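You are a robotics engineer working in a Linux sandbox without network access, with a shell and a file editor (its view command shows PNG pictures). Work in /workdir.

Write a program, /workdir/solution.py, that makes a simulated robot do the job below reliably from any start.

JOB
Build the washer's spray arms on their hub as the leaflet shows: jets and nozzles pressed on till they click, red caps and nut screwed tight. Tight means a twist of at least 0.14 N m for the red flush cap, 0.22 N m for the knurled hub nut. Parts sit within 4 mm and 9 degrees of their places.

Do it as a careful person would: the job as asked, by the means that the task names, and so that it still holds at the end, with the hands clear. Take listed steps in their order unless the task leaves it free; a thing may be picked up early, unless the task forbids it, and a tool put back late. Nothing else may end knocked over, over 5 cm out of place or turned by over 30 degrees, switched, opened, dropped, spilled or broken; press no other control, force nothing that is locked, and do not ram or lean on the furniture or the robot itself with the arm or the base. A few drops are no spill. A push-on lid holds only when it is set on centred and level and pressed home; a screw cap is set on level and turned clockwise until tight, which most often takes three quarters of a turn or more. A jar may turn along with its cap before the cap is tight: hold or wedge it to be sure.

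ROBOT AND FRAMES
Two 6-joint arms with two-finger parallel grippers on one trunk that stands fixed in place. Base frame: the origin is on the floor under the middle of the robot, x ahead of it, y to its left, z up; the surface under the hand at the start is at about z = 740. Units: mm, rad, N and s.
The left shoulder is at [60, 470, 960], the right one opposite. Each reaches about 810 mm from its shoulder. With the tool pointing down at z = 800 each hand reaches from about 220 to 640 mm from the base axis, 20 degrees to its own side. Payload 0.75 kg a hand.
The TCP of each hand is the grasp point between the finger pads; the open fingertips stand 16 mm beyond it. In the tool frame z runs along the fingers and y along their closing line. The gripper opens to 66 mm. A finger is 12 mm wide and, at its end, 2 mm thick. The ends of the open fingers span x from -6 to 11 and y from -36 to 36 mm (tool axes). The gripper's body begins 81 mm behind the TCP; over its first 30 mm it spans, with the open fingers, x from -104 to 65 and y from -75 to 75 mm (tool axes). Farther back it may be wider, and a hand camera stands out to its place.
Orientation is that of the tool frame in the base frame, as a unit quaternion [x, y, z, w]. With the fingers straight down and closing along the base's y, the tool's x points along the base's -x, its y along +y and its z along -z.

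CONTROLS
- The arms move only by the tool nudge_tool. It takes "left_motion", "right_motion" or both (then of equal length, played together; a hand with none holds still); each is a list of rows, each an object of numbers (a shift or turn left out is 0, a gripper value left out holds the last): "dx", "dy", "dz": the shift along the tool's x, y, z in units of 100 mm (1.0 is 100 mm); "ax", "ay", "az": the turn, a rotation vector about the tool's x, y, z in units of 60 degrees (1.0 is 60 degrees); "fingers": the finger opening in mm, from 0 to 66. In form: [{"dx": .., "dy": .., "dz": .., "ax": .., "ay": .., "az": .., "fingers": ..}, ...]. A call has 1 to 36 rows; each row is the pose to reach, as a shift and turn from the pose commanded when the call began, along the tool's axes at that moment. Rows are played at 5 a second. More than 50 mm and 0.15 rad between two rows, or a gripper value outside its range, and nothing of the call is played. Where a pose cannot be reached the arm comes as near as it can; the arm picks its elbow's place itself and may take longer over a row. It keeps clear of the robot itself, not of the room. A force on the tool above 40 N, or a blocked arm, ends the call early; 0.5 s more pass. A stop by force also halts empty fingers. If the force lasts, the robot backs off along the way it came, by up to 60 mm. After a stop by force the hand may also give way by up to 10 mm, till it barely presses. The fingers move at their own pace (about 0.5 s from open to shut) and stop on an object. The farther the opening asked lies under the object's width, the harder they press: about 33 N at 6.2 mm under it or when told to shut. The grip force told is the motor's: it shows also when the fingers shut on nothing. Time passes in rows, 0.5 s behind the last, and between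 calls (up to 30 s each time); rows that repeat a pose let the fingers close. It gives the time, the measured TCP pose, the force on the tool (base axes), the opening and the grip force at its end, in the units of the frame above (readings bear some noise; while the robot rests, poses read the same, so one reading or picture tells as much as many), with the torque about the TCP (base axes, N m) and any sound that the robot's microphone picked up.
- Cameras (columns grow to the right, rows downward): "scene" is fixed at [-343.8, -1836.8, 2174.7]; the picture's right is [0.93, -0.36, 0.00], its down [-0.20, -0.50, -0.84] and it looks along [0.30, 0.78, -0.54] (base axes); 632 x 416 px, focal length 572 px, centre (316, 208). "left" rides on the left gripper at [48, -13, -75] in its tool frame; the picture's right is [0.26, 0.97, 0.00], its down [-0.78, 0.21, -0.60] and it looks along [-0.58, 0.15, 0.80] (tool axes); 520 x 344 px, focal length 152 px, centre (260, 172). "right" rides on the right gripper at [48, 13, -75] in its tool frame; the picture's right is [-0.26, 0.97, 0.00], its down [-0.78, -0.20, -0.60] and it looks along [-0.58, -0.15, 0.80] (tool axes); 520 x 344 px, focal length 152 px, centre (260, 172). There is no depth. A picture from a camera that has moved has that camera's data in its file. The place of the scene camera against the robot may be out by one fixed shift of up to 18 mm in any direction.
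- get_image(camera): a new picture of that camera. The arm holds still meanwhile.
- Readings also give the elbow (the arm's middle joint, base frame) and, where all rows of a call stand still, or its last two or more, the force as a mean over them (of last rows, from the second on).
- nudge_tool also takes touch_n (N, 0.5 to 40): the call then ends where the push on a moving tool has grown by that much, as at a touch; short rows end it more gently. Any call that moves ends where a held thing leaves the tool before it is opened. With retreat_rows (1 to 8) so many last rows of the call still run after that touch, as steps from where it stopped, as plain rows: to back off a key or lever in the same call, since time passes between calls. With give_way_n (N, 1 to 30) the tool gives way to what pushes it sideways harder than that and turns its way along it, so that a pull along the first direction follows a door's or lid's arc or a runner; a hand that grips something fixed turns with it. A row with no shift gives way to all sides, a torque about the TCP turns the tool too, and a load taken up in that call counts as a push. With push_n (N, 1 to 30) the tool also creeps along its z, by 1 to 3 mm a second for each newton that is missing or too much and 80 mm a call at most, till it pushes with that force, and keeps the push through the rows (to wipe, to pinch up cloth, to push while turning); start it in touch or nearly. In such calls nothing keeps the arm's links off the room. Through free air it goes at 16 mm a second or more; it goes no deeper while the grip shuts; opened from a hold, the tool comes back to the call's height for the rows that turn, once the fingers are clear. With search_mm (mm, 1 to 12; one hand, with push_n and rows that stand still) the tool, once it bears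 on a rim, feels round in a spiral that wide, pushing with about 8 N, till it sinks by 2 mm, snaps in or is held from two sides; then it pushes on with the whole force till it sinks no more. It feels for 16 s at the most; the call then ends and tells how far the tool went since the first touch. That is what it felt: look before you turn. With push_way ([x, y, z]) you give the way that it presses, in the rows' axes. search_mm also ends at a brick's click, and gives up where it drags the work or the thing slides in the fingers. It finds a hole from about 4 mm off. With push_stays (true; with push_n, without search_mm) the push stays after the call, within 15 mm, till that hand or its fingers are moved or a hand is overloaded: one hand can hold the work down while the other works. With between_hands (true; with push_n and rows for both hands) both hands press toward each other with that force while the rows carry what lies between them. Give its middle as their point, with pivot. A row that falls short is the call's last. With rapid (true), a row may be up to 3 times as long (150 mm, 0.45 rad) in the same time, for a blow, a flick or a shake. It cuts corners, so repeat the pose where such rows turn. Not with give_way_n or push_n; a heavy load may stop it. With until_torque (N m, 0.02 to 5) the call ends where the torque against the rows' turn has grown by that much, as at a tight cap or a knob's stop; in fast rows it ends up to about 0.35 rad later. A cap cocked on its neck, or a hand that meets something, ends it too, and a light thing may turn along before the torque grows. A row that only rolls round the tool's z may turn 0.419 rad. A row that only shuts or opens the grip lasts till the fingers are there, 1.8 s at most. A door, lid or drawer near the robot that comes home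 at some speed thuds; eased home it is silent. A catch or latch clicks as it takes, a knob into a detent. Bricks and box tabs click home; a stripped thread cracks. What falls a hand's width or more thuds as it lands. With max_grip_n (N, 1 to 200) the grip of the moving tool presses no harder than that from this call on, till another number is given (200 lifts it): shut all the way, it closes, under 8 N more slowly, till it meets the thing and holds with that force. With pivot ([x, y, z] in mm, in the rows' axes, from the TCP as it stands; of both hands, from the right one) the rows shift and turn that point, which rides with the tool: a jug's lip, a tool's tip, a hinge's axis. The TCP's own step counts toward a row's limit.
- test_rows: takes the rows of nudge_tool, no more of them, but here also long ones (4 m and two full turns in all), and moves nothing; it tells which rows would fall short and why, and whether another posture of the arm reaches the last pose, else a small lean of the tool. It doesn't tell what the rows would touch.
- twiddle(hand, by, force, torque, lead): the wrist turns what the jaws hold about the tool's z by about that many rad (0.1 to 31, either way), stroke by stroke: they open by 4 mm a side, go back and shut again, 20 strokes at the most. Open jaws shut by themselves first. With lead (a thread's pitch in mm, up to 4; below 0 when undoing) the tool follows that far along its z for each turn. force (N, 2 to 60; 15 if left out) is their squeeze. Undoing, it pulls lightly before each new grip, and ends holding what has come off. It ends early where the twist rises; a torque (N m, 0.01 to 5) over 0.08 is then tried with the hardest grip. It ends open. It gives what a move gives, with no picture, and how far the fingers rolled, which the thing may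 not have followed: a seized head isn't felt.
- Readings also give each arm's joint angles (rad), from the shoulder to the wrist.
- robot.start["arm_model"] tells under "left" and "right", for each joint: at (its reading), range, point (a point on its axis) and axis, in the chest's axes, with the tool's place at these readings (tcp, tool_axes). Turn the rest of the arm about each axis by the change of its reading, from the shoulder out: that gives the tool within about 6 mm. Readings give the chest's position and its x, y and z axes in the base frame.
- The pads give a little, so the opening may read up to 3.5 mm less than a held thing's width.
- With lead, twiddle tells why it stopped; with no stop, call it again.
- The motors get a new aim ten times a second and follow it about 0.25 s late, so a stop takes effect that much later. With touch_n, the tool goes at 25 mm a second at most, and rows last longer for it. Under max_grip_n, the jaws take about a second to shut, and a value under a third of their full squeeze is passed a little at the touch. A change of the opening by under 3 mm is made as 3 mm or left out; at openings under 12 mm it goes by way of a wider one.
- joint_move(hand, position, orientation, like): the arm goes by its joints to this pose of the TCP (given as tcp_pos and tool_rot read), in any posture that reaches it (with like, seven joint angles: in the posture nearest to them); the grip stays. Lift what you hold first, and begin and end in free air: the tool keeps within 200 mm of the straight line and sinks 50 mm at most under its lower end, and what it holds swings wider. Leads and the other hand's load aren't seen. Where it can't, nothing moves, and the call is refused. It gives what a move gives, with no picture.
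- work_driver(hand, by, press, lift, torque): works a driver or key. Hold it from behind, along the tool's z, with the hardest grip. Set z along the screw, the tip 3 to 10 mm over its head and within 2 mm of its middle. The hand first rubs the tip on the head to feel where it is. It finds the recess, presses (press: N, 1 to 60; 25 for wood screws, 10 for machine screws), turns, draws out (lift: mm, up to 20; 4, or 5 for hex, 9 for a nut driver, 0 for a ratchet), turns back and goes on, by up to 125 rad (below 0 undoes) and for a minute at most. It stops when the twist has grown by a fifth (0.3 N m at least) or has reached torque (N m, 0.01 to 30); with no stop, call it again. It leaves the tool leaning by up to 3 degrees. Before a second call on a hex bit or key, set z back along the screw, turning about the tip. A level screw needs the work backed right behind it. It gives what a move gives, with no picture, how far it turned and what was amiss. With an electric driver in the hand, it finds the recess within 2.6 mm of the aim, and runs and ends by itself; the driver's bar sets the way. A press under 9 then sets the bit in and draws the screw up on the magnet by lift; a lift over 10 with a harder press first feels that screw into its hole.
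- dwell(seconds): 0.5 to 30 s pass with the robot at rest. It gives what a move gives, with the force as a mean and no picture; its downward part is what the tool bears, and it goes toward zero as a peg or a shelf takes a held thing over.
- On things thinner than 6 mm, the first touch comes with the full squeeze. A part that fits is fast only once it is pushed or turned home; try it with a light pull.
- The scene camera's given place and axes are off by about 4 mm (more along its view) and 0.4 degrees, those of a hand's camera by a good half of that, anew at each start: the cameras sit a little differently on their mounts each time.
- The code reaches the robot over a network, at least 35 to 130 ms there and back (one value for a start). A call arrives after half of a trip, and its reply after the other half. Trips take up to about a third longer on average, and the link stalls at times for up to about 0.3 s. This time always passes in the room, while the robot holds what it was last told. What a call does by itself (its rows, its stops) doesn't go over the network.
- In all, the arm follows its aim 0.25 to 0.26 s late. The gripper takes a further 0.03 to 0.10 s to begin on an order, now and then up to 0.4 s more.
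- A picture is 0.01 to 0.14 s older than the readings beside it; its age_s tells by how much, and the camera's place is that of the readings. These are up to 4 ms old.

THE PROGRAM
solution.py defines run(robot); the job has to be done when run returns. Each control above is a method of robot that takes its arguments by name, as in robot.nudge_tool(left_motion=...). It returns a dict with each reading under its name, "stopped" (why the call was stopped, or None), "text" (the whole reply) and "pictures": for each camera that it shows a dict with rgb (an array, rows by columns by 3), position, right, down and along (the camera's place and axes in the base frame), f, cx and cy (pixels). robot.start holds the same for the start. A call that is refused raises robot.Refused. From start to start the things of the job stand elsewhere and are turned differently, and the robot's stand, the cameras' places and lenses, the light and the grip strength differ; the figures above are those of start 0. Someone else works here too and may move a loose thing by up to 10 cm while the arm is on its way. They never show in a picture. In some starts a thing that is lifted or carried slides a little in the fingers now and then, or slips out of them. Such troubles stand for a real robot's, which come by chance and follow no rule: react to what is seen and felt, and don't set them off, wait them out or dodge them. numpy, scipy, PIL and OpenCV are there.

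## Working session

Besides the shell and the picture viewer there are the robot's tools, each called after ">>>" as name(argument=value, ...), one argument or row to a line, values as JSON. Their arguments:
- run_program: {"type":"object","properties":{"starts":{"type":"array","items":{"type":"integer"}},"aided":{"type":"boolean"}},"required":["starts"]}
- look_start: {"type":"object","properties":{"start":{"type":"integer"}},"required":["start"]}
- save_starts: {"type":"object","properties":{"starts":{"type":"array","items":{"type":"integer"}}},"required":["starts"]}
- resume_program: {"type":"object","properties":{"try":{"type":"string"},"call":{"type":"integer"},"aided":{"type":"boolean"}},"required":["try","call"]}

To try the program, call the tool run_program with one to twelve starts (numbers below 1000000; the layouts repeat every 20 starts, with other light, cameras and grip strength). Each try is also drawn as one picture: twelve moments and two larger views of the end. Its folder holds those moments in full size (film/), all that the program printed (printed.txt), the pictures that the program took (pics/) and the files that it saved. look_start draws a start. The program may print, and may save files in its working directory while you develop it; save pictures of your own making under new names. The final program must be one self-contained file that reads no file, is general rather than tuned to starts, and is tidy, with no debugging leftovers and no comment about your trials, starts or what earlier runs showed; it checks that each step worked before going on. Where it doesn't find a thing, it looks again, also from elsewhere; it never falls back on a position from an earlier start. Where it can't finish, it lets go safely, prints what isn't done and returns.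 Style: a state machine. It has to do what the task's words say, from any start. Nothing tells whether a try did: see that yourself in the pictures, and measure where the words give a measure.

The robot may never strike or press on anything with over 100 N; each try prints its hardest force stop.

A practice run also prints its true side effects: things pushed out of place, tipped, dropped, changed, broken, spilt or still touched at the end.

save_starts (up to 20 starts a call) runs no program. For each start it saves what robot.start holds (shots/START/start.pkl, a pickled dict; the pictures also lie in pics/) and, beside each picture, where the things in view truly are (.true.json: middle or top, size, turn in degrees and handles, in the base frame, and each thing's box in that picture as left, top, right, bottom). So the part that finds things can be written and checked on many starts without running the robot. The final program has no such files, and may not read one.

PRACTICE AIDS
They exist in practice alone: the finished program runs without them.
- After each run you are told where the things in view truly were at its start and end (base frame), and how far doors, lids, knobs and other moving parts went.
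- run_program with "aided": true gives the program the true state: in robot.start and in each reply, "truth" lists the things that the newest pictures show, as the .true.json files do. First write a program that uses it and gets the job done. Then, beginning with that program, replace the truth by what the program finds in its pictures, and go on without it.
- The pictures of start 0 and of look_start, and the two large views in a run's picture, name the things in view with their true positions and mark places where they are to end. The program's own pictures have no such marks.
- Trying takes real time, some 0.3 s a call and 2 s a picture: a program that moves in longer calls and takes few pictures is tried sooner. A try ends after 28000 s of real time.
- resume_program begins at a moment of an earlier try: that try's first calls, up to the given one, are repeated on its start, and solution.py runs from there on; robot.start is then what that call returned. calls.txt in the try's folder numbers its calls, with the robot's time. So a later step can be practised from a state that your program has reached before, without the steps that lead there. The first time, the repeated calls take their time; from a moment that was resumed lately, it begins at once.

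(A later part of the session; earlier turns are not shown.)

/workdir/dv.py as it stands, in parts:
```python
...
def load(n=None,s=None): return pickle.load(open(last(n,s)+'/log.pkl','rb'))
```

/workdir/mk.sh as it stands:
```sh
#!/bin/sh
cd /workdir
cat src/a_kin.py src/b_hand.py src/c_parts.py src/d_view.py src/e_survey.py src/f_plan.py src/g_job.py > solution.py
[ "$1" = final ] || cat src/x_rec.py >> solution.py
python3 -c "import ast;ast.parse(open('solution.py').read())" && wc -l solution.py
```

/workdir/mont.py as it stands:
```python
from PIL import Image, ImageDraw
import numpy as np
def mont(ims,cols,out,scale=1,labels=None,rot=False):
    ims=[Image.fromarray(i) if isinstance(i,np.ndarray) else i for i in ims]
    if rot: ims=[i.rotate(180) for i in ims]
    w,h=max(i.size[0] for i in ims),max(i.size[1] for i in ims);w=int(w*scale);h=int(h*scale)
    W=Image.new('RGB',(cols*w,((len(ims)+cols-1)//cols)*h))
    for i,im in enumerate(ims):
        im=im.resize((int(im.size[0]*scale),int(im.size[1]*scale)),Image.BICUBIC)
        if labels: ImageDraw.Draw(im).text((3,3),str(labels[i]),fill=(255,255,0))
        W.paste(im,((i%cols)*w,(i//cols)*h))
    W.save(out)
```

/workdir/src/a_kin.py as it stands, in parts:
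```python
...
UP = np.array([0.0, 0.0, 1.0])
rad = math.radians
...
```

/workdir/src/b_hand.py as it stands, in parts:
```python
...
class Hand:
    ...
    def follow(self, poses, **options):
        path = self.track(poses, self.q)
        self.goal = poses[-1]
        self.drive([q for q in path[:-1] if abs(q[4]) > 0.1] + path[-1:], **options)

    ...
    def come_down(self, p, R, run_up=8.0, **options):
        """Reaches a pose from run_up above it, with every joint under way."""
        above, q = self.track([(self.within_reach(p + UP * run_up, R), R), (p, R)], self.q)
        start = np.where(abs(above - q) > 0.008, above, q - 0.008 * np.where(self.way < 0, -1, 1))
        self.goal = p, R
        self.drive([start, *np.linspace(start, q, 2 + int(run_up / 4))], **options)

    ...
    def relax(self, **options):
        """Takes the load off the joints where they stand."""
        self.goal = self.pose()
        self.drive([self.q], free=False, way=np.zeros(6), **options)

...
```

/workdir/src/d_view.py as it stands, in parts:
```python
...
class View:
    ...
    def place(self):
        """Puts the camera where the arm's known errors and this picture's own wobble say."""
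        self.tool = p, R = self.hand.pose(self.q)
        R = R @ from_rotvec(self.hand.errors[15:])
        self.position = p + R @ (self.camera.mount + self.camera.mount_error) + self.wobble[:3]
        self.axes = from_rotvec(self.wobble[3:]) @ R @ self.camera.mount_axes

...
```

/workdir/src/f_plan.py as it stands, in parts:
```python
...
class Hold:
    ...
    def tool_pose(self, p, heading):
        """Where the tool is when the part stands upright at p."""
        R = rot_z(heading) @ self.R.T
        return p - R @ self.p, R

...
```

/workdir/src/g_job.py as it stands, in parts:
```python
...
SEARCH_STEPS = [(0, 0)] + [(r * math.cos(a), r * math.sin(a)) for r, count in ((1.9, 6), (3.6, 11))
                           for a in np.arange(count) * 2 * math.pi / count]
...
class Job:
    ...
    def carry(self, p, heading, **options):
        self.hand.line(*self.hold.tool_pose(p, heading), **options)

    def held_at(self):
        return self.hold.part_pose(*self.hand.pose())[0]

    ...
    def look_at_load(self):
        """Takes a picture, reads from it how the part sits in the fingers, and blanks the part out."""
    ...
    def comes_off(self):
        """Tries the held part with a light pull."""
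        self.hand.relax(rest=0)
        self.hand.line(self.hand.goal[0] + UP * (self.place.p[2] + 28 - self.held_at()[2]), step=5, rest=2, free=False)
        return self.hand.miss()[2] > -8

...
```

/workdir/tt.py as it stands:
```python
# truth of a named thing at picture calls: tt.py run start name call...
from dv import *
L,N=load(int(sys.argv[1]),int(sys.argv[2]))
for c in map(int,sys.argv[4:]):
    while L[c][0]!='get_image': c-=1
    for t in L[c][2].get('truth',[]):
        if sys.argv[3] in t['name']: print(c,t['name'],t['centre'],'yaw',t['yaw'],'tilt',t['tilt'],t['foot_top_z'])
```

```bash
cd /workdir && cat dv.py; for s in 4 7 8 14 12; do echo "=== $s"; python3 tr.py 33 $s | awk '/seat 17/{p=1} p' | head -40; done
```

```text
import sys,pickle,glob,time
from mont import mont
def src(*names):
    G={}
    for n in names: exec(compile(open(f'/workdir/src/{n}.py').read(),n,'exec'),G)
    return G
import numpy as np, cv2
np.set_printoptions(precision=2, suppress=True, linewidth=170)
def last(n=None,s=None):
    return sorted(glob.glob('/workdir/runs/%s_start%s'%('%03d'%n if n else '*','*' if s is None else s)))[-1]
def load(n=None,s=None): return pickle.load(open(last(n,s)+'/log.pkl','rb'))
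=== 4
872 1497s >fetch  r seat 17 hub nut [488.7 364.8 740.0] cost 1.5 left tilt 24 pick 31 place [467.0 3.1 854.0] -49
882 1519s >line_up  l seat 17
890 1532s >slide_on  l seat 17
894 1538s !slide_on Setback('it has not caught the thread')
894 1538s >recover  l seat 17
896 1541s >line_up  l seat 17
901 1545s >slide_on  l seat 17
905 1551s !slide_on Setback('it has not caught the thread')
905 1551s >recover  l seat 17
907 1554s >line_up  l seat 17
912 1558s >slide_on  l seat 17
916 1564s !slide_on Setback('it has not caught the thread')
916 1564s >recover  l seat 17
918 1567s >line_up  l seat 17
923 1571s >slide_on  l seat 17
927 1577s !slide_on Setback('it has not caught the thread')
927 1577s >recover  l seat 17
929 1580s >line_up  l seat 17
935 1586s >slide_on  l seat 17
939 1592s !slide_on Setback('it has not caught the thread')
939 1592s >recover  l seat 17
941 1594s >line_up  l seat 17
946 1599s >slide_on  l seat 17
954 1614s !slide_on Setback('it has not caught the thread')
954 1614s >recover  l seat 17
956 1616s >set_aside  l seat 17
956 1616s >put_down  l seat 17
963 1629s >fetch  l seat 17 hub nut [419.8 282.8 740.0] cost 3.1 left tilt 35 pick 18 place [467.0 3.1 854.0] -49
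972 1640s >line_up  l seat 17
978 1651s >slide_on  l seat 17
996 1691s !slide_on Setback('it does not go on')
996 1691s >recover  l seat 17
998 1693s >line_up  l seat 17
1005 1702s >slide_on  l seat 17
1023 1742s !slide_on Setback('it does not go on')
1023 1742s >recover  l seat 17
1025 1744s >line_up  l seat 17
1030 1750s >slide_on  l seat 17
1047 1785s !slide_on Setback('it has not caught the thread')
1047 1785s >recover  l seat 17
=== 7
858 1366s >fetch  l seat 17 hub nut [522.8 -165.1 740.0] cost 4.1 right tilt 44 pick 78 place [466.7 100.9 854.0] 55
868 1386s >line_up  r seat 17
873 1394s >slide_on  r seat 17
877 1400s !slide_on Setback('it has not caught the thread')
877 1400s >recover  r seat 17
879 1402s >line_up  r seat 17
884 1406s >slide_on  r seat 17
888 1412s !slide_on Setback('it has not caught the thread')
888 1412s >recover  r seat 17
890 1414s >line_up  r seat 17
896 1420s >slide_on  r seat 17
912 1452s !slide_on Setback('it has not caught the thread')
912 1452s >recover  r seat 17
914 1454s >line_up  r seat 17
922 1464s >slide_on  r seat 17
927 1471s !slide_on Setback('it has not caught the thread')
927 1471s >recover  r seat 17
929 1473s >line_up  r seat 17
936 1481s >slide_on  r seat 17
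940 1487s !slide_on Setback('it has not caught the thread')
940 1487s >recover  r seat 17
942 1489s >line_up  r seat 17
947 1493s >slide_on  r seat 17
951 1498s !slide_on Setback('it has not caught the thread')
951 1498s >recover  r seat 17
953 1501s >set_aside  r seat 17
953 1501s >put_down  r seat 17
961 1516s >fetch  r seat 17 hub nut [319.1 -298.7 740.0] cost 4.4 right tilt 50 pick 48 place [466.7 100.9 854.0] 40
970 1528s >line_up  r seat 17
979 1545s >slide_on  r seat 17
988 1559s >tighten  r seat 17
1245 1947s >check  l seat 17
1246 1947s >finish  l seat 17
=== 8
924 1501s >fetch  r seat 17 hub nut [395.7 -187.6 740.0] cost 0.4 right tilt 12 pick 25 place [468.5 -48.8 854.0] 46
933 1515s >line_up  r seat 17
939 1525s >slide_on  r seat 17
944 1532s !slide_on Setback('it has not caught the thread')
944 1532s >recover  r seat 17
946 1534s >line_up  r seat 17
951 1538s >slide_on  r seat 17
955 1544s !slide_on Setback('it has not caught the thread')
955 1544s >recover  r seat 17
957 1546s >line_up  r seat 17
962 1550s >slide_on  r seat 17
966 1556s !slide_on Setback('it has not caught the thread')
966 1556s >recover  r seat 17
968 1558s >line_up  r seat 17
973 1562s >slide_on  r seat 17
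977 1568s !slide_on Setback('it has not caught the thread')
977 1568s >recover  r seat 17
978 1568s !recover Setback('the right hand was stopped: stopped in row 1 (right hand): the held thing left the tool; the commanded pose is now the')
978 1568s >recover  r seat 17
982 1573s >search  r seat 17
986 1577s >take_up [5.4] r seat 17
986 1577s >tighten  r seat 17
1280 1993s >check  r seat 17
1281 1993s >finish  r seat 17
=== 14
876 1435s >fetch  l seat 17 hub nut [365.6 -85.7 740.0] cost 1.3 right tilt 24 pick 82 place [464.4 3.9 854.0] 50
886 1457s >line_up  r seat 17
891 1465s >slide_on  r seat 17
898 1474s >tighten  r seat 17
1201 1919s >check  r seat 17
1202 1919s >finish  r seat 17
=== 12
996 1695s >fetch  r seat 17 hub nut [525.9 -221.0 740.0] cost 3.1 right tilt 24 pick 128 place [468.7 -56.5 854.0] 45
1005 1710s >line_up  r seat 17
1012 1723s >slide_on  r seat 17
1016 1728s !slide_on Setback('it has not caught the thread')
1016 1728s >recover  r seat 17
1018 1730s >line_up  r seat 17
1023 1735s >slide_on  r seat 17
1030 1747s !slide_on Setback('it has not caught the thread')
1030 1747s >recover  r seat 17
1032 1749s >line_up  r seat 17
1038 1756s >slide_on  r seat 17
1042 1761s !slide_on Setback('it has not caught the thread')
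1042 1761s >recover  r seat 17
1044 1763s >line_up  r seat 17
1050 1770s >slide_on  r seat 17
1054 1775s !slide_on Setback('it has not caught the thread')
1054 1775s >recover  r seat 17
1056 1777s >line_up  r seat 17
1061 1782s >slide_on  r seat 17
1069 1796s !slide_on Setback('it has not caught the thread')
1069 1796s >recover  r seat 17
1071 1798s >line_up  r seat 17
1076 1802s >slide_on  r seat 17
1080 1808s !slide_on Setback('it has not caught the thread')
1080 1808s >recover  r seat 17
1082 1810s >set_aside  r seat 17
1082 1810s >put_down  r seat 17
1089 1822s >fetch  r seat 17 hub nut [420.2 -336.9 740.0] cost 0.6 right tilt 12 pick -10 place [468.7 -56.5 854.0] 45
1098 1834s >line_up  r seat 17
1105 1846s >slide_on  r seat 17
1109 1852s !slide_on Setback('it has not caught the thread')
1109 1852s >recover  r seat 17
1111 1854s >line_up  r seat 17
1116 1859s >slide_on  r seat 17
1120 1865s !slide_on Setback('it has not caught the thread')
1120 1865s >recover  r seat 17
1122 1867s >line_up  r seat 17
1130 1876s >slide_on  r seat 17
1135 1883s !slide_on Setback('it has not caught the thread')
1135 1883s >recover  r seat 17
```

```bash
cd /workdir && python3 tr.py 33 4 882 905 -d -a | cut -c1-170; echo; python3 tr.py 33 14 886 905 -d | cut -c1-170; echo; python3 tr.py 33 7 975 992 -d | cut -c1-170;  python3 tt.py 33 4 "hub" 885 888 898 900;
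```

```text
   882 drive l at [487.9 365.8 751.9] miss [-0.6 1.1 -2.0] [0.2 0.2 0.2] F [4 -2 -6] T [-0.04 -0.07 0.03] op 34.7  
882 1519s >line_up  l seat 17
   883 drive l at [465.6 3.8 908.7] miss [-1.4 0.7 -2.3] [0.1 0.1 0.1] F [-7 7 -2] T [-0.02 -0.03 0.07] op 34.7  
   884 adj hub nut [464.3 4.8 909.3] moved [-1.0 0.3 0.6] [-1.1 -0.2 -0.0] m 0.85
   884 hold [9.3 -0.5 20.9] [-0.2 -157.0 -0.8]
   884 adj hub [466.6 3.2 739.9] moved [-0.4 0.0 -0.1] [-0.0 0.0 0.0] m 0.35
   885 drive l at [466.7 5.0 879.8] miss [0.3 1.7 -3.2] [0.3 0.3 0.2] F [0 1 1] T [0.04 0.05 -0.09] op 34.7  
   886 adj hub nut [466.4 5.8 879.9] moved [-0.9 0.6 0.3] [-0.4 -0.0 0.0] m 0.81
   886 hold [9.6 -0.3 21.1] [-0.1 -156.3 -0.3]
   886 adj hub [466.5 3.3 740.1] moved [-0.5 0.2 0.1] [0.0 -0.0 -0.1] m 0.33
   887 drive l at [465.2 3.0 870.2] miss [-1.2 -0.4 -2.9] [0.2 0.4 -0.4] F [7 -8 -0] T [0.09 0.08 0.06] op 34.7  
   888 drive l at [467.3 4.3 870.3] miss [0.9 0.9 -2.8] [0.1 0.2 -0.1] F [6 -8 -1] T [0.10 0.04 0.02] op 34.7  
   889 drive l at [467.0 4.1 869.2] miss [0.6 0.6 -3.9] [0.6 0.3 0.2] F [8 -9 -2] T [0.06 0.04 0.02] op 34.7  
   890 drive l at [467.2 5.0 870.9] miss [0.8 1.6 -2.2] [0.3 0.3 0.1] F [6 -6 -3] T [0.04 -0.01 0.07] op 34.7  
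890 1532s >slide_on  l seat 17
   891 drive l at [466.0 3.1 861.1] miss [-0.5 -0.2 -0.5] [0.0 -0.1 -0.3] F [-4 5 3] T [-0.09 0.04 0.01] op 34.3  
   892 drive l at [466.3 2.5 860.8] miss [0.2 -0.5 1.7] [-0.2 -0.1 0.4] F [0 1 12] T [0.06 0.18 -0.12] op 34.3 push 4 
   893 drive l at [466.1 3.1 861.2] miss [-0.1 0.5 0.3] [0.2 0.1 0.0] F [-6 6 -5] T [-0.26 -0.03 -0.06] op 34.3  
   894 drive l at [467.2 2.8 884.5] miss [0.8 0.3 2.7] [-0.1 -0.2 0.1] F [1 -1 -5] T [-0.05 -0.06 -0.04] op 34.3  
894 1538s !slide_on Setback('it has not caught the thread')
894 1538s >recover  l seat 17
   895 drive l at [467.3 2.1 884.5] miss [0.1 -0.5 -0.0] [-0.2 -0.1 -0.0] F [1 -1 -2] T [-0.11 0.01 0.00] op 34.3  
   896 drive l at [467.6 2.3 901.9] miss [0.3 0.2 2.4] [-0.1 -0.1 0.1] F [3 -3 -3] T [0.07 0.03 -0.02] op 34.3  
896 1541s >line_up  l seat 17
   897 drive l at [466.3 2.1 913.6] miss [-0.8 -0.9 2.6] [-0.3 -0.3 -0.4] F [1 -2 -4] T [-0.07 -0.01 0.01] op 34.3  
   898 adj hub nut [465.9 3.0 914.4] moved [-1.0 0.8 1.0] [-0.8 -0.2 -0.0] m 0.89
   898 hold [9.6 -0.2 20.4] [-0.1 -156.8 -0.5]
   898 adj hub [466.9 3.4 740.0] moved [-0.1 0.2 -0.0] [0.0 -0.0 0.0] m 0.43
   899 drive l at [465.8 2.7 880.4] miss [-1.0 -0.6 -2.6] [-0.1 0.1 -0.0] F [0 -0 1] T [0.05 0.10 -0.02] op 34.3  
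   900 adj hub nut [465.6 3.2 880.2] moved [-0.9 0.6 0.7] [-0.7 0.1 0.0] m 0.80
   900 adj hub nut [467.0 2.3 879.0] moved [0.4 -0.3 3.5] [-1.0 -0.5 -0.0] m 0.80
   900 adj hub nut [464.8 3.7 881.1] moved [-1.7 1.1 -2.4] [-1.0 0.0 0.0] m 0.79
   900 adj hub nut [465.0 3.8 869.9] moved [-1.6 1.2 -1.6] [-2.4 -2.3 0.0] m 0.30
   900 adj hub nut [466.9 2.6 867.8] moved [0.4 0.0 0.2] [-2.9 -2.5 -0.1] m 0.27
   900 adj hub nut [465.8 2.8 863.4] moved [-0.8 0.2 -0.2] [1.3 1.2 0.1] m 0.27
   900 hold [9.5 -0.3 20.7] [-0.2 -156.5 -0.8]
   900 adj hub [466.8 3.2 740.0] moved [-0.2 0.1 -0.0] [-0.0 -0.0 -0.0] m 0.33
   901 drive l at [466.9 3.6 871.0] miss [0.1 0.3 -2.0] [0.1 -0.1 0.1] F [1 -1 1] T [0.03 0.12 -0.05] op 34.3  
901 1545s >slide_on  l seat 17
   902 drive l at [466.2 2.9 861.4] miss [-0.5 -0.3 -0.1] [-0.0 0.4 0.1] F [-1 1 3] T [0.06 0.18 -0.02] op 34.3  
   903 drive l at [466.3 2.6 861.2] miss [0.1 -0.1 1.8] [-0.3 0.0 0.1] F [1 -1 12] T [0.11 0.23 -0.14] op 34.3 push 4 
   904 drive l at [466.3 2.9 861.6] miss [0.0 0.3 0.4] [-0.0 0.1 -0.0] F [-1 3 -1] T [-0.02 -0.16 0.04] op 34.3  
   905 drive l at [466.9 2.5 884.4] miss [0.5 -0.0 2.8] [-0.2 -0.1 0.1] F [1 -1 -5] T [-0.06 -0.05 -0.06] op 34.3  
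905 1551s !slide_on Setback('it has not caught the thread')
905 1551s >recover  l seat 17

   886 drive r at [363.5 -88.3 747.8] miss [-1.4 -1.9 -5.7] [-0.8 0.6 -0.0] F [1 1 -6] T [0.04 -0.09 0.01] op 35.0  
886 1457s >line_up  r seat 17
   887 drive r at [463.1 2.8 909.8] miss [-1.3 -1.0 -1.2] [-0.2 0.1 0.1] F [-7 -9 -2] T [0.09 -0.02 0.09] op 35.0  
   889 drive r at [463.8 4.6 881.4] miss [-0.5 0.9 -1.6] [0.0 0.1 0.0] F [0 0 1] T [-0.06 0.00 0.01] op 35.0  
   891 drive r at [464.0 4.0 873.0] miss [-0.3 0.5 -0.1] [-0.1 0.2 0.1] F [-8 -8 -1] T [0.13 0.00 -0.05] op 35.0  
891 1465s >slide_on  r seat 17
   892 drive r at [464.6 2.8 862.4] miss [0.2 -0.7 0.8] [-0.1 -0.1 -0.1] F [-0 -0 3] T [-0.11 0.13 0.00] op 35.0  
   893 drive r at [464.7 3.0 862.3] miss [0.0 0.1 1.9] [-0.0 -0.1 -0.0] F [-2 -2 8] T [0.08 0.01 -0.05] op 35.0 push 4 
   894 drive r at [464.7 2.9 862.4] miss [0.0 -0.1 0.1] [0.0 0.1 0.0] F [0 0 -0] T [0.03 -0.10 -0.01] op 35.0  
   895 drive r at [461.8 0.1 866.1] miss [-2.5 -2.5 -15.9] [-1.0 1.0 0.2] F [1 0 -17] T [0.14 -0.19 0.01] op 34.3  
   896 drive r at [461.9 0.2 866.0] miss [0.1 0.1 -0.1] [0.0 -0.0 -0.0] F [2 2 -4] T [-0.09 0.09 0.00] op 34.3  
   898 drive r at [460.7 0.3 894.2] miss [-1.1 0.2 -0.9] [0.1 0.2 0.1] F [0 -1 -3] T [0.09 -0.04 -0.04] op 52.4  
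898 1474s >tighten  r seat 17
   899 drive r at [465.2 -0.8 915.5] miss [0.5 -1.2 0.9] [-0.1 0.0 -0.1] F [-3 -2 1] T [-0.07 -0.04 -0.03] op 52.4  
   901 drive r at [464.2 -2.0 887.4] miss [0.3 -0.1 2.2] [0.1 -0.2 -0.2] F [1 1 3] T [-0.10 0.07 0.01] op 52.4  
   903 drive r at [464.1 -0.6 883.8] miss [-0.1 0.2 -0.8] [0.1 0.0 0.0] F [1 1 3] T [-0.10 0.06 0.04] op 52.4  
   905 drive r at [465.8 -1.1 883.5] miss [-0.1 0.0 0.0] [-0.0 0.0 0.0] F [2 3 0] T [-0.17 0.07 -0.02] op 35.2  

   976 drive r at [467.3 99.8 873.8] miss [0.5 -1.2 0.8] [0.3 0.1 -0.2] F [-0 -1 1] T [0.09 0.04 0.02] op 35.0  
   977 drive r at [467.2 99.3 872.4] miss [0.2 -1.4 -0.6] [-0.4 -0.3 -0.5] F [2 1 2] T [-0.12 0.03 -0.05] op 35.0  
   978 drive r at [467.2 99.6 871.7] miss [0.4 -1.2 -1.2] [-0.2 0.1 -0.3] F [1 2 0] T [-0.08 0.01 -0.12] op 35.0  
   979 drive r at [467.4 100.2 873.8] miss [0.5 -0.6 0.7] [-0.2 -0.2 -0.3] F [1 1 1] T [-0.12 0.06 -0.02] op 35.0  
979 1545s >slide_on  r seat 17
   980 drive r at [467.0 102.6 866.5] miss [0.1 1.5 4.9] [0.4 -0.4 0.2] F [1 2 4] T [-0.14 -0.01 -0.03] op 35.0  
   981 drive r at [472.3 100.9 866.8] miss [3.4 -0.1 5.2] [0.3 -0.4 -0.2] F [1 0 4] T [-0.13 0.01 -0.06] op 35.0  
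   982 drive r at [468.9 102.6 862.2] miss [1.1 -0.1 0.7] [0.2 0.0 0.2] F [2 2 2] T [-0.09 0.00 -0.01] op 34.6  
   983 drive r at [469.0 102.1 860.5] miss [0.1 -0.4 0.2] [-0.1 -0.1 -0.0] F [-1 -3 3] T [0.16 0.01 0.17] op 34.6 push 4 
   984 drive r at [468.8 102.1 860.6] miss [-0.2 0.0 0.1] [0.0 0.1 -0.1] F [4 8 -4] T [-0.05 -0.03 0.00] op 34.6  
   985 drive r at [467.0 100.8 861.1] miss [-1.6 -1.0 -20.6] [-0.9 1.0 0.2] F [11 17 -18] T [0.26 -0.07 0.13] op 34.3  
   986 drive r at [467.2 100.9 861.0] miss [0.2 0.0 -0.1] [0.0 -0.0 0.1] F [6 7 -6] T [-0.09 -0.05 -0.01] op 34.3  
   988 drive r at [467.9 100.9 891.5] miss [0.9 0.1 1.5] [0.2 0.1 -0.4] F [-1 -0 -4] T [0.12 0.00 0.00] op 52.1  
988 1559s >tighten  r seat 17
   989 drive r at [297.5 -519.2 1004.0] miss [-2.5 0.8 4.0] [-0.0 -0.8 0.0] F [4 -0 2] T [-0.01 -0.04 -0.07] op 52.1  
   990 drive l at [469.1 103.3 911.5] miss [-0.9 1.3 -1.0] [0.0 -0.0 -0.0] F [-4 4 0] T [0.02 0.08 -0.07] op 51.8  
   992 drive l at [471.2 101.3 883.8] miss [1.4 -0.8 1.3] [-0.2 -0.4 0.0] F [1 0 3] T [0.02 0.11 -0.06] op 51.8  
886 knurled hub nut [471.0, 2.0, 888.0] yaw 112.0 tilt 2 [879.0, 897.0]
900 knurled hub nut [470.0, 0.0, 888.0] yaw 114.0 tilt 0 [880.0, 897.0]
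```

```bash
cd /workdir && python3 - <<'E'
from dv import *
L,N=load(33,4)
for i in range(1040,len(L)):
    if L[i][0]=='get_image':
        t=[t for t in L[i][2]['truth'] if 'nut' in t['name'] or 'hub' in t['name']]
        print(i,t); break
print([t for t in L[0][2]['truth'] if 'hub' in t['name']])
E
ls runs/033_start4; tail -40 runs/033_start4/printed.txt | cut -c1-250
```

```text
1051 []
[]
calls.txt
film
film.png
log.pkl
pics
printed.txt
solution.py
hub nut: it has not caught the thread
hub nut: it has not caught the thread
hub nut: it has not caught the thread
hub nut: it has not caught the thread
hub nut: it has not caught the thread
hub nut: it has not caught the thread
hub nut: it does not go on
hub nut: it does not go on
hub nut: it has not caught the thread
hub nut: it has not caught the thread
hub nut: it has not caught the thread
hub nut: it has not caught the thread
hub nut: it has not caught the thread
hub nut: it has not caught the thread
hub nut: it has not caught the thread
Not done: hub nut
```

```bash
cd /workdir && for s in 0 1 5 6 9 10 15; do echo "=== $s"; python3 tr.py 31 $s | awk '/seat 17/{p=1} p' | head -14 | cut -c1-160; done; echo == 32; python3 tr.py 32 6 | head -30 | cut -c1-160
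```

```text
=== 0
=== 1
912 1476s >fetch  r seat 17 hub nut [306.6 95.1 740.0] cost 0.5 left tilt 12 pick -87 place [419.6 50.8 854.0] -49
923 1501s >line_up  l seat 17
925 1505s >set_aside  l seat 17
925 1505s >put_down  l seat 17
932 1518s >fetch  l seat 17 hub nut [374.2 330.8 740.0] cost 0.2 left tilt 0 pick -24 place [419.6 50.8 854.0] -49
941 1529s >line_up  l seat 17
947 1540s >slide_on  l seat 17
951 1546s >tighten  l seat 17
1219 1957s >check  l seat 17
1220 1957s >finish  l seat 17
=== 5
1002 1601s >fetch  l seat 17 hub nut [412.2 -170.7 740.0] cost 0.5 right tilt 12 pick 10 place [467.9 -49.0 854.0] 46
1005 1614s >search  r seat 17
1011 1626s !choose Setback('no hand can bring it to its place')
1011 1626s >recover  r seat 17
1014 1630s >search  r seat 17
1020 1643s >fetch  r seat 17 hub nut [480.4 -257.8 740.0] cost 1.0 right tilt 12 pick 87 place [467.9 -49.0 854.0] 46
1022 1650s >search  r seat 17
1028 1662s >fetch  r seat 17 hub nut [412.2 -170.3 740.0] cost 0.5 right tilt 12 pick 10 place [467.9 -49.0 854.0] 46
1030 1664s >search  r seat 17
1036 1676s >fetch  r seat 17 hub nut [413.1 -170.9 740.0] cost 0.7 right tilt 12 pick 10 place [467.9 -49.0 854.0] 46
1038 1679s >search  r seat 17
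1044 1691s >fetch  r seat 17 hub nut [413.2 -170.8 740.0] cost 0.7 right tilt 12 pick 10 place [467.9 -49.0 854.0] 46
1046 1693s >search  r seat 17
1052 1705s >fetch  r seat 17 hub nut [413.4 -170.7 740.0] cost 0.8 right tilt 12 pick 10 place [467.9 -49.0 854.0] 46
=== 6
927 1533s >fetch  r seat 17 hub nut [336.0 -125.9 740.0] cost 1.3 right tilt 24 pick 96 place [520.0 -44.0 854.0] 43
937 1550s >line_up  r seat 17
943 1560s >slide_on  r seat 17
949 1570s >tighten  r seat 17
953 1577s !tighten Setback('it is not seen between the fingers')
953 1577s >recover  r seat 17
956 1580s >search  r seat 17
960 1586s >take_up [4.3] r seat 17
960 1586s >tighten  r seat 17
962 1590s !straddle Setback('it is not on its seat')
962 1590s !tighten Setback('it is not on its seat')
962 1590s >recover  r seat 17
965 1593s >search  r seat 17
969 1599s >take_up [1.4] r seat 17
=== 9
=== 10
957 1572s >fetch  r seat 17 hub nut [303.3 -165.5 740.0] cost 1.6 right tilt 12 pick -29 place [469.6 -198.7 854.0] 34
968 1588s >line_up  r seat 17
973 1596s >slide_on  r seat 17
978 1603s >tighten  r seat 17
980 1606s !straddle Setback('it is not on its seat')
980 1606s !tighten Setback('it is not on its seat')
980 1606s >recover  r seat 17
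983 1610s >search  r seat 17
993 1627s >fetch  r seat 17 hub nut [496.9 -6.9 740.0] cost 6.9 left tilt 35 pick -93 place [319.3 -39.0 740.0] -93
996 1641s >search  l seat 17
1002 1652s >fetch  l seat 17 hub nut [524.8 -321.0 740.0] cost 1.4 right tilt 0 pick 3 place [469.6 -198.7 854.0] 34
1005 1666s >search  r seat 17
1011 1678s >fetch  r seat 17 hub nut [339.2 -412.3 740.0] cost 0.0 right tilt 0 pick 12 place [469.6 -198.7 854.0] 34
1013 1682s >search  r seat 17
=== 15
888 1534s >fetch  l seat 17 hub nut [625.2 -291.0 740.0] cost 2.0 right tilt 35 pick -12 place [524.8 7.5 854.0] 46
893 1550s >search  r seat 17
899 1561s !choose Setback('no hand can bring it to its place')
899 1561s >recover  r seat 17
902 1565s >search  r seat 17
908 1577s >fetch  r seat 17 hub nut [564.2 226.9 740.0] cost 2.1 left tilt 24 pick -71 place [524.8 7.5 854.0] -45
911 1590s >search  l seat 17
917 1602s !choose Setback('no hand can bring it to its place')
917 1602s >recover  l seat 17
920 1607s >search  l seat 17
926 1618s !choose Setback('no hand can bring it to its place')
926 1618s >recover  l seat 17
929 1623s >search  l seat 17
935 1634s >fetch  l seat 17 hub nut [568.1 209.8 740.0] cost 2.3 left tilt 35 pick -72 place [524.8 7.5 854.0] -45
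== 32
2 1535s >fetch  r seat 17 hub nut [336.0 -125.9 740.0] cost 1.5 right tilt 24 pick 96 place [520.0 -44.0 854.0] 43
14 1555s >line_up  r seat 17
19 1564s >slide_on  r seat 17
22 1568s !slide_on Setback('it has not caught the thread')
22 1568s >recover  r seat 17
24 1571s >line_up  r seat 17
31 1579s >slide_on  r seat 17
37 1590s !slide_on Setback('it has not caught the thread')
37 1590s >recover  r seat 17
39 1592s >line_up  r seat 17
45 1599s >slide_on  r seat 17
48 1603s !slide_on Setback('it has not caught the thread')
48 1603s >recover  r seat 17
50 1605s >line_up  r seat 17
55 1609s >slide_on  r seat 17
64 1628s !slide_on Setback('it has not caught the thread')
64 1628s >recover  r seat 17
66 1630s >line_up  r seat 17
73 1638s >slide_on  r seat 17
81 1654s !slide_on Setback('it has not caught the thread')
81 1654s >recover  r seat 17
83 1656s >line_up  r seat 17
90 1664s >slide_on  r seat 17
98 1680s !slide_on Setback('it has not caught the thread')
98 1680s >recover  r seat 17
100 1682s >set_aside  r seat 17
100 1682s >put_down  r seat 17
107 1694s >fetch  r seat 17 hub nut [371.9 -165.6 740.0] cost 3.0 right tilt 35 pick 89 place [520.0 -44.0 854.0] 43
116 1705s >line_up  r seat 17
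122 1715s >slide_on  r seat 17
```

```bash
cd /workdir && cat ld.py; cat > nl.py <<'E'
# nut landings: each slide_on of the nut with heights and forces
from dv import *
for s in sys.argv[2:]:
    L,N=load(int(sys.argv[1]),int(s)); on=False; hold=None
    for i,tag,k in N:
        if 'hold' in k: hold=k['hold']
        if tag=='>slide_on' and k['seat']==17: on=True; row=[]; pl=k['place'][1]; i0=i
        elif tag in('<slide_on','!slide_on') and on:
            on=False; print(s,i0,'tilt %.0f'%np.degrees(hold[2]) if hold else '',' '.join(row),'=>',k.get('error','OK')[9:35])
        elif on and tag=='drive' and hold:
            p,R=k['pose']; a=p+R@hold[0]-pl; t=np.degrees(np.arccos((R@hold[1])[2,2]))
            row.append('(%.1f,%.1f|%.1f t%.0f)'%(a[0],a[1],a[2],t))
E
python3 nl.py 33 4 13 16 | cut -c1-420
```

```text
# landings with truth: ld.py run kindletter start...
from dv import *
rows=[]
for s in sys.argv[3:]:
    L,N=load(int(sys.argv[1]),int(s))
    for n,(i,tag,k) in enumerate(N):
        if tag=='>set_on' and k['part'][0][0] in sys.argv[2]:
            j,_,kl=[x for x in N[:n] if x[1]=='<look_at_load'][-1]
            T=L[j][2].get('truth',[]); nm='wash' if k['seat']<9 else 'rinse'
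            p,R=kl['pose']; est=p+R@kl['hold'][0]; hub=k['hub'][1]; pl=k['place'][1]
            arm=[t for t in T if nm in t['name']]
            held=sorted([t for t in T if k['part'][0].split()[-1] in t['name']],key=lambda t:np.linalg.norm(t['centre']-est-[0,0,8]))
            if not arm or not held: continue
            ok=next(t for _,t,_ in N[n+1:] if t in('!set_on','!press','>level_arm'))
            u=(pl-hub)*[1,1,0]; r=np.linalg.norm(u); u/=r; v=np.cross([0,0,1],u); r0=min((50,90,95,130,152),key=lambda x:abs(x-r))
            a=np.radians(arm[0]['yaw']); d=np.array([np.cos(a),np.sin(a),0]); d*=np.sign(d@u); peg=np.array(arm[0]['centre'])+r0*d
            e=(pl-est)-(peg-np.array(held[0]['centre']))
            p,R=k['pose']; m=p+R@k['hold'][0]-pl
            rows.append((r0*np.sign(u[0]+u[1]),e@u,e@v,m@u,m@v,ok[0]=='!'))
            if ok[0]=='!' or '-v' in sys.argv[2]: print(s,i,k['hand'][0],'r%d'%rows[-1][0],'vision(%.1f,%.1f) hand(%.1f,%.1f) sum(%.1f,%.1f)'%(e@u,e@v,m@u,m@v,(e+m)@u,(e+m)@v),'yaw',(arm[0]['yaw']+45)%90-45,'tilts',arm[0]['tilt'],held[0]['tilt'],ok)
rows=np.array(rows)
for r in sorted(set(rows[:,0])):
    x=rows[rows[:,0]==r]; print('r%4d n%2d fail%2d'%(r,len(x),x[:,5].sum()),'mean',x[:,1:5].mean(0).round(1),'sd',x[:,1:5].std(0).round(1))
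4 890 tilt 24 (-0.5,-0.2|7.0 t0) (-0.2,-0.7|6.7 t0) (-0.4,-0.1|7.0 t0) (0.7,-0.5|30.4 t0) => it has not caught the thre
4 901 tilt 24 (-0.7,-0.4|7.4 t0) (-0.5,-0.6|7.2 t0) (-0.5,-0.3|7.6 t0) (0.0,-0.7|30.4 t1) => it has not caught the thre
4 912 tilt 24 (-0.2,-0.2|7.2 t0) (-0.1,-0.3|7.0 t0) (-0.2,-0.0|7.4 t0) (0.6,-0.9|31.6 t1) => it has not caught the thre
4 923 tilt 24 (-0.3,-0.2|7.5 t0) (-0.5,-0.1|7.3 t0) (-0.4,-0.0|7.6 t0) (0.5,-0.6|31.3 t0) => it has not caught the thre
4 935 tilt 24 (-0.4,-0.4|7.6 t0) (-0.3,-0.5|7.5 t0) (-0.3,-0.0|7.7 t0) (0.5,-0.9|30.8 t0) => it has not caught the thre
4 946 tilt 24 (0.4,-0.9|12.4 t1) (5.0,0.9|13.8 t1) (4.0,1.9|13.8 t1) (0.9,2.6|13.9 t1) (-1.1,0.1|7.9 t1) (-1.0,0.0|7.8 t0) (-1.1,0.3|8.0 t0) (-0.1,0.2|30.1 t0) => it has not caught the thre
4 978 tilt 35 (1.4,-2.6|15.0 t1) (5.1,0.3|15.0 t1) (4.1,1.4|15.0 t1) (3.7,1.7|15.0 t1) (1.8,-0.9|14.7 t1) (2.3,-1.6|14.6 t1) (4.6,-2.3|14.8 t1) (7.7,0.0|14.8 t1) (6.5,1.7|14.9 t1) (4.8,3.0|14.7 t1) (3.6,2.6|14.8 t1) (0.6,2.9|14.6 t1) (0.2,0.7|14.5 t1) (-0.3,-1.1|14.6 t1) (1.6,-3.3|14.7 t1) (3.5,-4.9|14.8 t1) (5.8,-3.3|14.9 t1) (5.8,-2.4|15.0 t1) => it does not go on')
4 1005 tilt 35 (1.8,-1.6|15.0 t1) (0.5,-4.5|15.0 t1) (0.6,-2.2|14.9 t1) (-2.4,-3.0|14.6 t1) (-2.9,-3.7|14.7 t1) (-1.4,-5.8|14.7 t1) (0.7,-5.2|14.8 t1) (3.3,-3.3|14.9 t1) (1.9,-1.8|14.9 t1) (0.8,-0.3|14.8 t1) (-2.7,0.6|13.4 t1) (-3.6,0.6|12.5 t1) (-3.8,-3.1|14.1 t1) (-4.2,-4.5|14.1 t1) (-2.4,-6.3|13.9 t1) (-0.6,-6.7|13.9 t1) (1.4,-5.9|14.0 t1) (2.1,-5.2|13.9 t1) => it does not go on')
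4 1030 tilt 35 (-0.8,-2.4|12.2 t0) (5.4,0.2|13.4 t1) (3.7,2.3|13.5 t1) (1.7,2.0|13.3 t1) (-0.0,-0.3|13.2 t1) (2.6,-1.5|13.5 t1) (3.9,-1.2|13.6 t1) (6.9,0.5|13.4 t1) (6.2,2.5|13.6 t1) (4.4,3.7|13.5 t1) (1.6,2.9|13.2 t1) (0.2,2.1|13.6 t1) (-1.0,0.3|13.4 t1) (-3.0,-1.4|8.8 t0) (-2.6,-1.5|7.3 t0) (-2.5,-1.3|7.4 t0) (-2.7,-0.9|27.7 t1) => it has not caught the thre
4 1054 tilt 35 (0.9,-2.3|14.0 t1) (1.4,-4.7|13.9 t1) (1.3,-3.0|14.0 t1) (-4.4,-1.4|12.6 t1) (-3.3,-3.9|14.1 t1) (-2.4,-5.3|14.1 t1) (1.2,-4.8|14.0 t1) (4.2,-3.3|14.1 t1) (2.3,-2.3|14.1 t1) (0.9,0.0|14.3 t1) (-4.3,-0.8|12.6 t1) (-5.1,-0.0|8.9 t0) (-5.1,-0.4|8.7 t0) (-5.2,-0.4|9.0 t0) (-3.7,0.0|28.5 t0) => it has not caught the thre
4 1077 tilt 35 (-1.6,-1.0|9.5 t0) (-1.7,-1.1|9.5 t0) (-1.8,-1.0|9.2 t0) (-1.8,-0.7|9.5 t0) (-0.1,-0.5|29.1 t0) => it has not caught the thre
4 1089 tilt 35 (-1.8,-1.0|7.6 t0) (-1.6,-1.4|7.4 t0) (-1.6,-1.0|7.6 t0) (-0.8,-0.4|27.5 t0) => it has not caught the thre
4 1117 tilt 44 (0.1,-1.9|13.1 t0) (1.3,-2.6|13.0 t0) (0.4,-1.3|13.1 t0) (-0.8,-0.7|13.1 t1) (-3.8,-2.7|9.7 t0) (-3.7,-3.3|7.1 t0) (-3.7,-3.5|7.0 t0) (-3.8,-3.2|7.2 t0) (-3.9,-1.8|20.9 t1) => it has not caught the thre
4 1133 tilt 44 (2.5,-0.6|13.7 t1) (0.4,-1.8|12.4 t0) (-1.2,-1.2|7.2 t0) (-1.3,-1.3|7.1 t0) (-1.3,-1.1|7.4 t0) (-1.3,-0.1|24.4 t0) => it has not caught the thre
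4 1146 tilt 44 (1.3,-1.3|13.5 t0) (1.3,-2.9|13.2 t1) (-0.9,-1.6|12.7 t0) (-2.4,-1.4|9.2 t0) (-2.7,-1.8|7.2 t0) (-2.8,-1.7|7.5 t0) (-2.0,-2.2|26.8 t0) => it has not caught the thre
13 959 tilt 0 (0.8,0.5|11.0 t0) (5.0,-1.3|14.9 t0) (2.0,0.8|9.4 t0) (2.1,0.6|9.5 t0) (2.4,0.5|12.3 t0) (3.1,1.4|26.4 t0) => it has not caught the thre
13 974 tilt 0 (0.6,-0.1|6.8 t0) (0.7,-0.1|6.6 t0) (0.5,-0.3|6.9 t0) (0.7,0.0|28.8 t0) => it has not caught the thre
13 986 tilt 0 (0.4,-0.9|7.5 t0) (0.5,-0.9|7.6 t0) (0.4,-1.1|7.6 t0) (-0.0,-1.0|28.4 t0) => it has not caught the thre
13 998 tilt 0 (0.1,-0.7|7.8 t0) (0.2,-0.7|7.6 t0) (0.2,-0.7|7.9 t0) (0.7,-0.6|29.9 t1) => it has not caught the thre
13 1010 tilt 0 (-0.1,-0.9|8.2 t0) (-0.1,-1.0|8.1 t0) (-0.1,-0.9|8.3 t0) (0.2,-0.8|29.5 t0) => it has not caught the thre
13 1022 tilt 0 (0.0,-0.8|8.3 t0) (0.2,-0.7|8.1 t0) (0.1,-0.9|8.5 t0) (0.8,0.0|31.1 t0) => it has not caught the thre
13 1050 tilt 12 (1.0,0.3|9.7 t0) (1.0,0.3|6.7 t0) (1.6,0.2|5.3 t0) (1.6,0.2|5.5 t0) (1.0,0.2|24.2 t0) => it has not caught the thre
13 1063 tilt 12 (-0.5,2.3|12.2 t0) (5.2,0.5|12.4 t0) (3.8,2.7|12.2 t1) (1.9,1.3|11.2 t0) (0.6,0.1|8.2 t0) (1.0,-0.0|6.1 t0) (1.0,-0.2|6.4 t0) (0.4,-0.4|26.4 t0) => it has not caught the thre
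13 1078 tilt 12 (0.6,0.5|8.5 t0) (1.2,0.0|6.0 t0) (1.1,-0.1|6.2 t0) (0.5,-0.2|28.0 t0) => it has not caught the thre
13 1089 tilt 12 (0.7,-0.1|7.8 t0) (1.3,0.4|6.0 t0) (1.2,0.4|6.2 t0) (1.0,-0.1|27.0 t0) => it has not caught the thre
13 1101 tilt 12 (0.7,1.4|11.1 t0) (4.6,0.3|12.4 t0) (2.3,1.5|11.9 t0) (1.6,2.1|11.8 t0) (0.4,0.8|8.2 t0) (0.5,0.0|6.1 t0) (0.5,-0.1|6.2 t0) (0.2,-0.3|26.7 t1) => it has not caught the thre
13 1119 tilt 12 (0.4,-0.2|8.0 t0) (1.1,-0.2|5.8 t0) (1.2,-0.3|5.9 t0) (1.6,0.3|27.9 t0) => it has not caught the thre
13 1149 tilt 24 (0.4,-0.0|9.8 t0) (0.8,-0.1|6.5 t0) (1.0,-0.0|6.3 t0) (0.8,-0.1|6.6 t0) (0.2,-0.5|21.1 t1) => it has not caught the thre
13 1164 tilt 24 (0.3,-0.3|8.7 t0) (0.5,0.2|6.1 t0) (0.6,0.1|6.2 t0) (0.9,-0.1|24.3 t0) => it has not caught the thre
13 1175 tilt 24 (0.3,0.0|7.3 t0) (0.5,-0.0|6.4 t0) (0.4,-0.1|6.7 t0) (0.7,0.3|26.0 t0) => it has not caught the thre
16 946 tilt 24 (0.6,-0.1|7.9 t0) (0.8,-0.0|7.8 t0) (0.6,-0.1|7.8 t0) (0.7,-0.8|24.2 t0) => it has not caught the thre
16 957 tilt 24 (0.5,-0.0|8.8 t0) (0.7,-0.6|7.8 t0) (0.6,-0.6|7.8 t0) (0.3,-0.4|26.1 t0) => it has not caught the thre
16 969 tilt 24 (0.5,0.8|12.1 t0) (4.1,-1.8|13.4 t1) (3.9,0.0|13.6 t0) (2.5,0.6|12.1 t0) (0.9,-0.2|7.2 t0) (1.0,-0.1|7.1 t0) (0.8,-0.2|7.1 t0) (0.6,-1.0|26.0 t0) => it has not caught the thre
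16 984 tilt 24 (1.4,0.9|11.5 t0) (4.7,0.3|13.7 t1) (4.2,1.8|13.9 t1) (0.6,-0.4|7.5 t0) (0.8,-0.2|7.3 t0) (0.7,-0.3|7.3 t0) (-0.4,-1.2|26.8 t0) => it has not caught the thre
16 999 tilt 24 (-0.4,2.0|13.6 t0) (5.6,-0.5|13.9 t1) (5.0,-0.2|14.0 t1) (0.7,0.9|12.5 t0) (-0.0,0.0|8.4 t0) (0.5,-0.4|7.4 t0) (0.5,-0.5|7.4 t0) (1.0,-0.1|28.8 t0) => it has not caught the thre
16 1014 tilt 24 (0.7,1.0|12.8 t0) (4.7,1.5|13.8 t1) (4.3,3.2|14.0 t1) (0.2,-0.2|7.6 t0) (0.3,-0.3|7.6 t0) (0.2,-0.2|7.6 t0) (-0.3,-0.5|27.6 t0) => it has not caught the thre
16 1047 tilt 35 (0.7,0.2|13.4 t0) (0.3,4.3|14.1 t1) (0.1,6.0|14.3 t1) (-1.7,5.7|15.7 t1) (-2.4,4.8|15.7 t1) (-1.5,2.9|15.8 t1) (-0.9,-1.4|9.6 t0) (-0.8,-1.4|9.5 t0) (-0.9,-1.5|9.6 t0) (-1.2,-1.6|9.6 t0) (-0.7,-1.7|27.1 t0) => it has not caught the thre
16 1066 tilt 35 (1.1,0.3|14.4 t0) (6.7,-1.0|15.4 t1) (1.0,0.2|14.2 t0) (1.6,1.0|13.6 t1) (-0.2,0.5|11.6 t0) (6.3,-1.3|15.3 t1) (0.3,0.3|11.5 t0) (8.3,0.0|14.7 t1) (5.8,1.8|14.9 t1) (4.0,4.3|14.2 t1) (1.5,1.1|13.7 t0) (0.5,1.0|13.3 t1) (-0.4,0.5|11.7 t0) (-0.0,-0.1|11.3 t1) (1.9,-3.0|15.7 t1) (4.1,-4.7|15.8 t1) (7.4,-2.9|15.4 t1) (7.9,-1.2|15.0 t1) => it does not go on')
16 1093 tilt 35 (2.5,0.2|14.7 t1) (1.3,-0.2|14.0 t0) (-0.4,4.7|14.6 t1) (-1.3,6.2|14.5 t1) (-2.2,4.0|14.7 t1) (-0.8,2.5|14.7 t1) (0.4,2.5|14.7 t1) (2.6,3.7|14.4 t1) (3.0,3.6|14.3 t1) (1.4,6.5|14.5 t1) (0.3,8.3|14.3 t1) (-3.3,7.8|14.6 t1) (-2.9,4.7|15.0 t1) (-4.1,2.9|14.9 t1) (-3.1,1.7|14.8 t1) (-1.7,0.9|14.8 t1) (0.9,-1.0|12.8 t0) (2.2,-0.4|13.3 t0) => it does not go on')
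16 1118 tilt 35 (0.4,0.1|7.9 t0) (0.5,0.2|7.8 t0) (0.4,0.1|7.8 t0) (1.0,-0.3|29.0 t0) => it has not caught the thre
16 1129 tilt 35 (0.7,-0.8|12.2 t0) (7.7,-2.6|14.4 t1) (5.7,0.2|14.1 t1) (4.1,-0.2|14.0 t1) (-0.1,-2.0|9.6 t0) (0.0,-1.9|9.5 t0) (-0.1,-2.0|9.7 t0) (-0.1,-2.0|9.7 t0) (-0.9,-2.9|25.6 t0) => it has not caught the thre
16 1148 tilt 35 (1.5,2.3|14.0 t1) (1.9,3.5|14.2 t1) (0.3,5.3|14.4 t1) (-0.8,6.0|14.4 t1) (-2.0,4.5|14.1 t1) (-1.0,1.6|14.4 t1) (0.4,0.1|13.6 t0) (3.0,3.2|14.0 t1) (2.3,5.3|14.1 t1) (1.7,5.9|14.0 t1) (0.3,7.7|14.0 t1) (-2.5,7.7|18.0 t1) (-2.1,5.8|18.0 t1) (-1.9,4.1|18.2 t1) (-2.3,3.4|17.9 t1) (-0.9,-2.4|11.5 t0) (-0.9,-2.5|11.9 t0) (-0.1,-1.3|12.4 t0) => it does not go on')
16 1191 tilt 44 (2.2,0.4|15.0 t1) (-0.7,3.0|15.1 t1) (-1.0,5.5|14.9 t1) (-3.2,6.3|15.2 t1) (-3.1,3.9|15.5 t1) (-3.1,3.1|15.5 t1) (-1.5,0.1|13.8 t0) (2.4,1.8|13.9 t1) (1.8,5.0|13.8 t1) (-0.7,8.4|13.8 t1) (-0.8,5.8|14.3 t1) (-5.1,7.2|15.0 t1) (-4.4,4.7|15.2 t1) (-3.7,3.1|15.3 t1) (-2.3,-1.6|12.0 t0) (-2.1,-1.4|12.0 t0) (-1.9,-1.4|12.0 t0) (1.7,1.4|13.2 t1) => it does not go on')
16 1238 tilt 50 (1.2,0.8|13.3 t1) (4.9,-3.0|13.4 t1) (5.1,0.8|13.4 t1) (2.8,-0.1|13.4 t1) (0.5,-1.1|12.8 t1) (2.2,-2.3|13.2 t1) (3.3,-2.0|13.0 t1) (4.5,-0.9|13.1 t0) (5.0,0.7|13.1 t1) (3.1,4.8|13.2 t1) (2.4,3.3|13.4 t1) (-0.4,1.1|13.4 t1) (-0.5,-0.6|12.4 t1) (-1.5,-3.3|9.0 t0) (-1.4,-2.9|6.9 t0) (-1.6,-2.9|6.8 t0) (-0.1,-3.6|28.4 t1) => it has not caught the thre
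```

```bash
cd /workdir && cat > /tmp/x1.py <<'E'

def hook(J):
    def slide_on():
        self=J
        seat, hand, heading = self.seat, self.hand, self.move.place_heading
        def rep(tag):
            print(tag, (self.held_at()-self.place.p).round(1), hand.force.round(0), hand.torque.round(2), hand.heard[-40:])
        for turn, push in ((0,0),(0,10),(10,0),(20,0),(45,0),(45,4),(80,4)):
            for step in SEARCH_STEPS:
                hand.come_down(*self.hold.tool_pose(self.place.p+[*step,6.5], heading), 14, rest=2, free=False)
                if (self.held_at()-self.place.p)[2]<10: break
            rep('down')
            at=self.held_at()
            if push:
                self.carry(at-2*UP, heading, push=-push*UP, rest=2, free=False); rep('push')
            if turn:
                hand.follow([self.hold.tool_pose(at-1*UP, heading-rad(t)) for t in np.arange(5,turn+1,5)], rest=2, free=False, push=-push*UP); rep('turned')
            off=self.comes_off(); rep('pulled')
            print('turn',turn,'push',push,'comes off',off)
            if not off:
                hand.relax()
                hand.follow([self.hold.tool_pose(at, heading-rad(t)) for t in np.arange(turn,-21,-5)], rest=2, free=False); rep('turned back')
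                off=self.comes_off(); rep('pulled'); print('after turning back',off)
                if not off: break
            self.carry(self.place.p+UP*22, heading)
            self.look_at_load()
        return None
    J.slide_on=slide_on
E
python3 mkres.py 33 4 17 /tmp/x1.py
```

```text
1769 solution.py
resume try=033_start4 call=872
```

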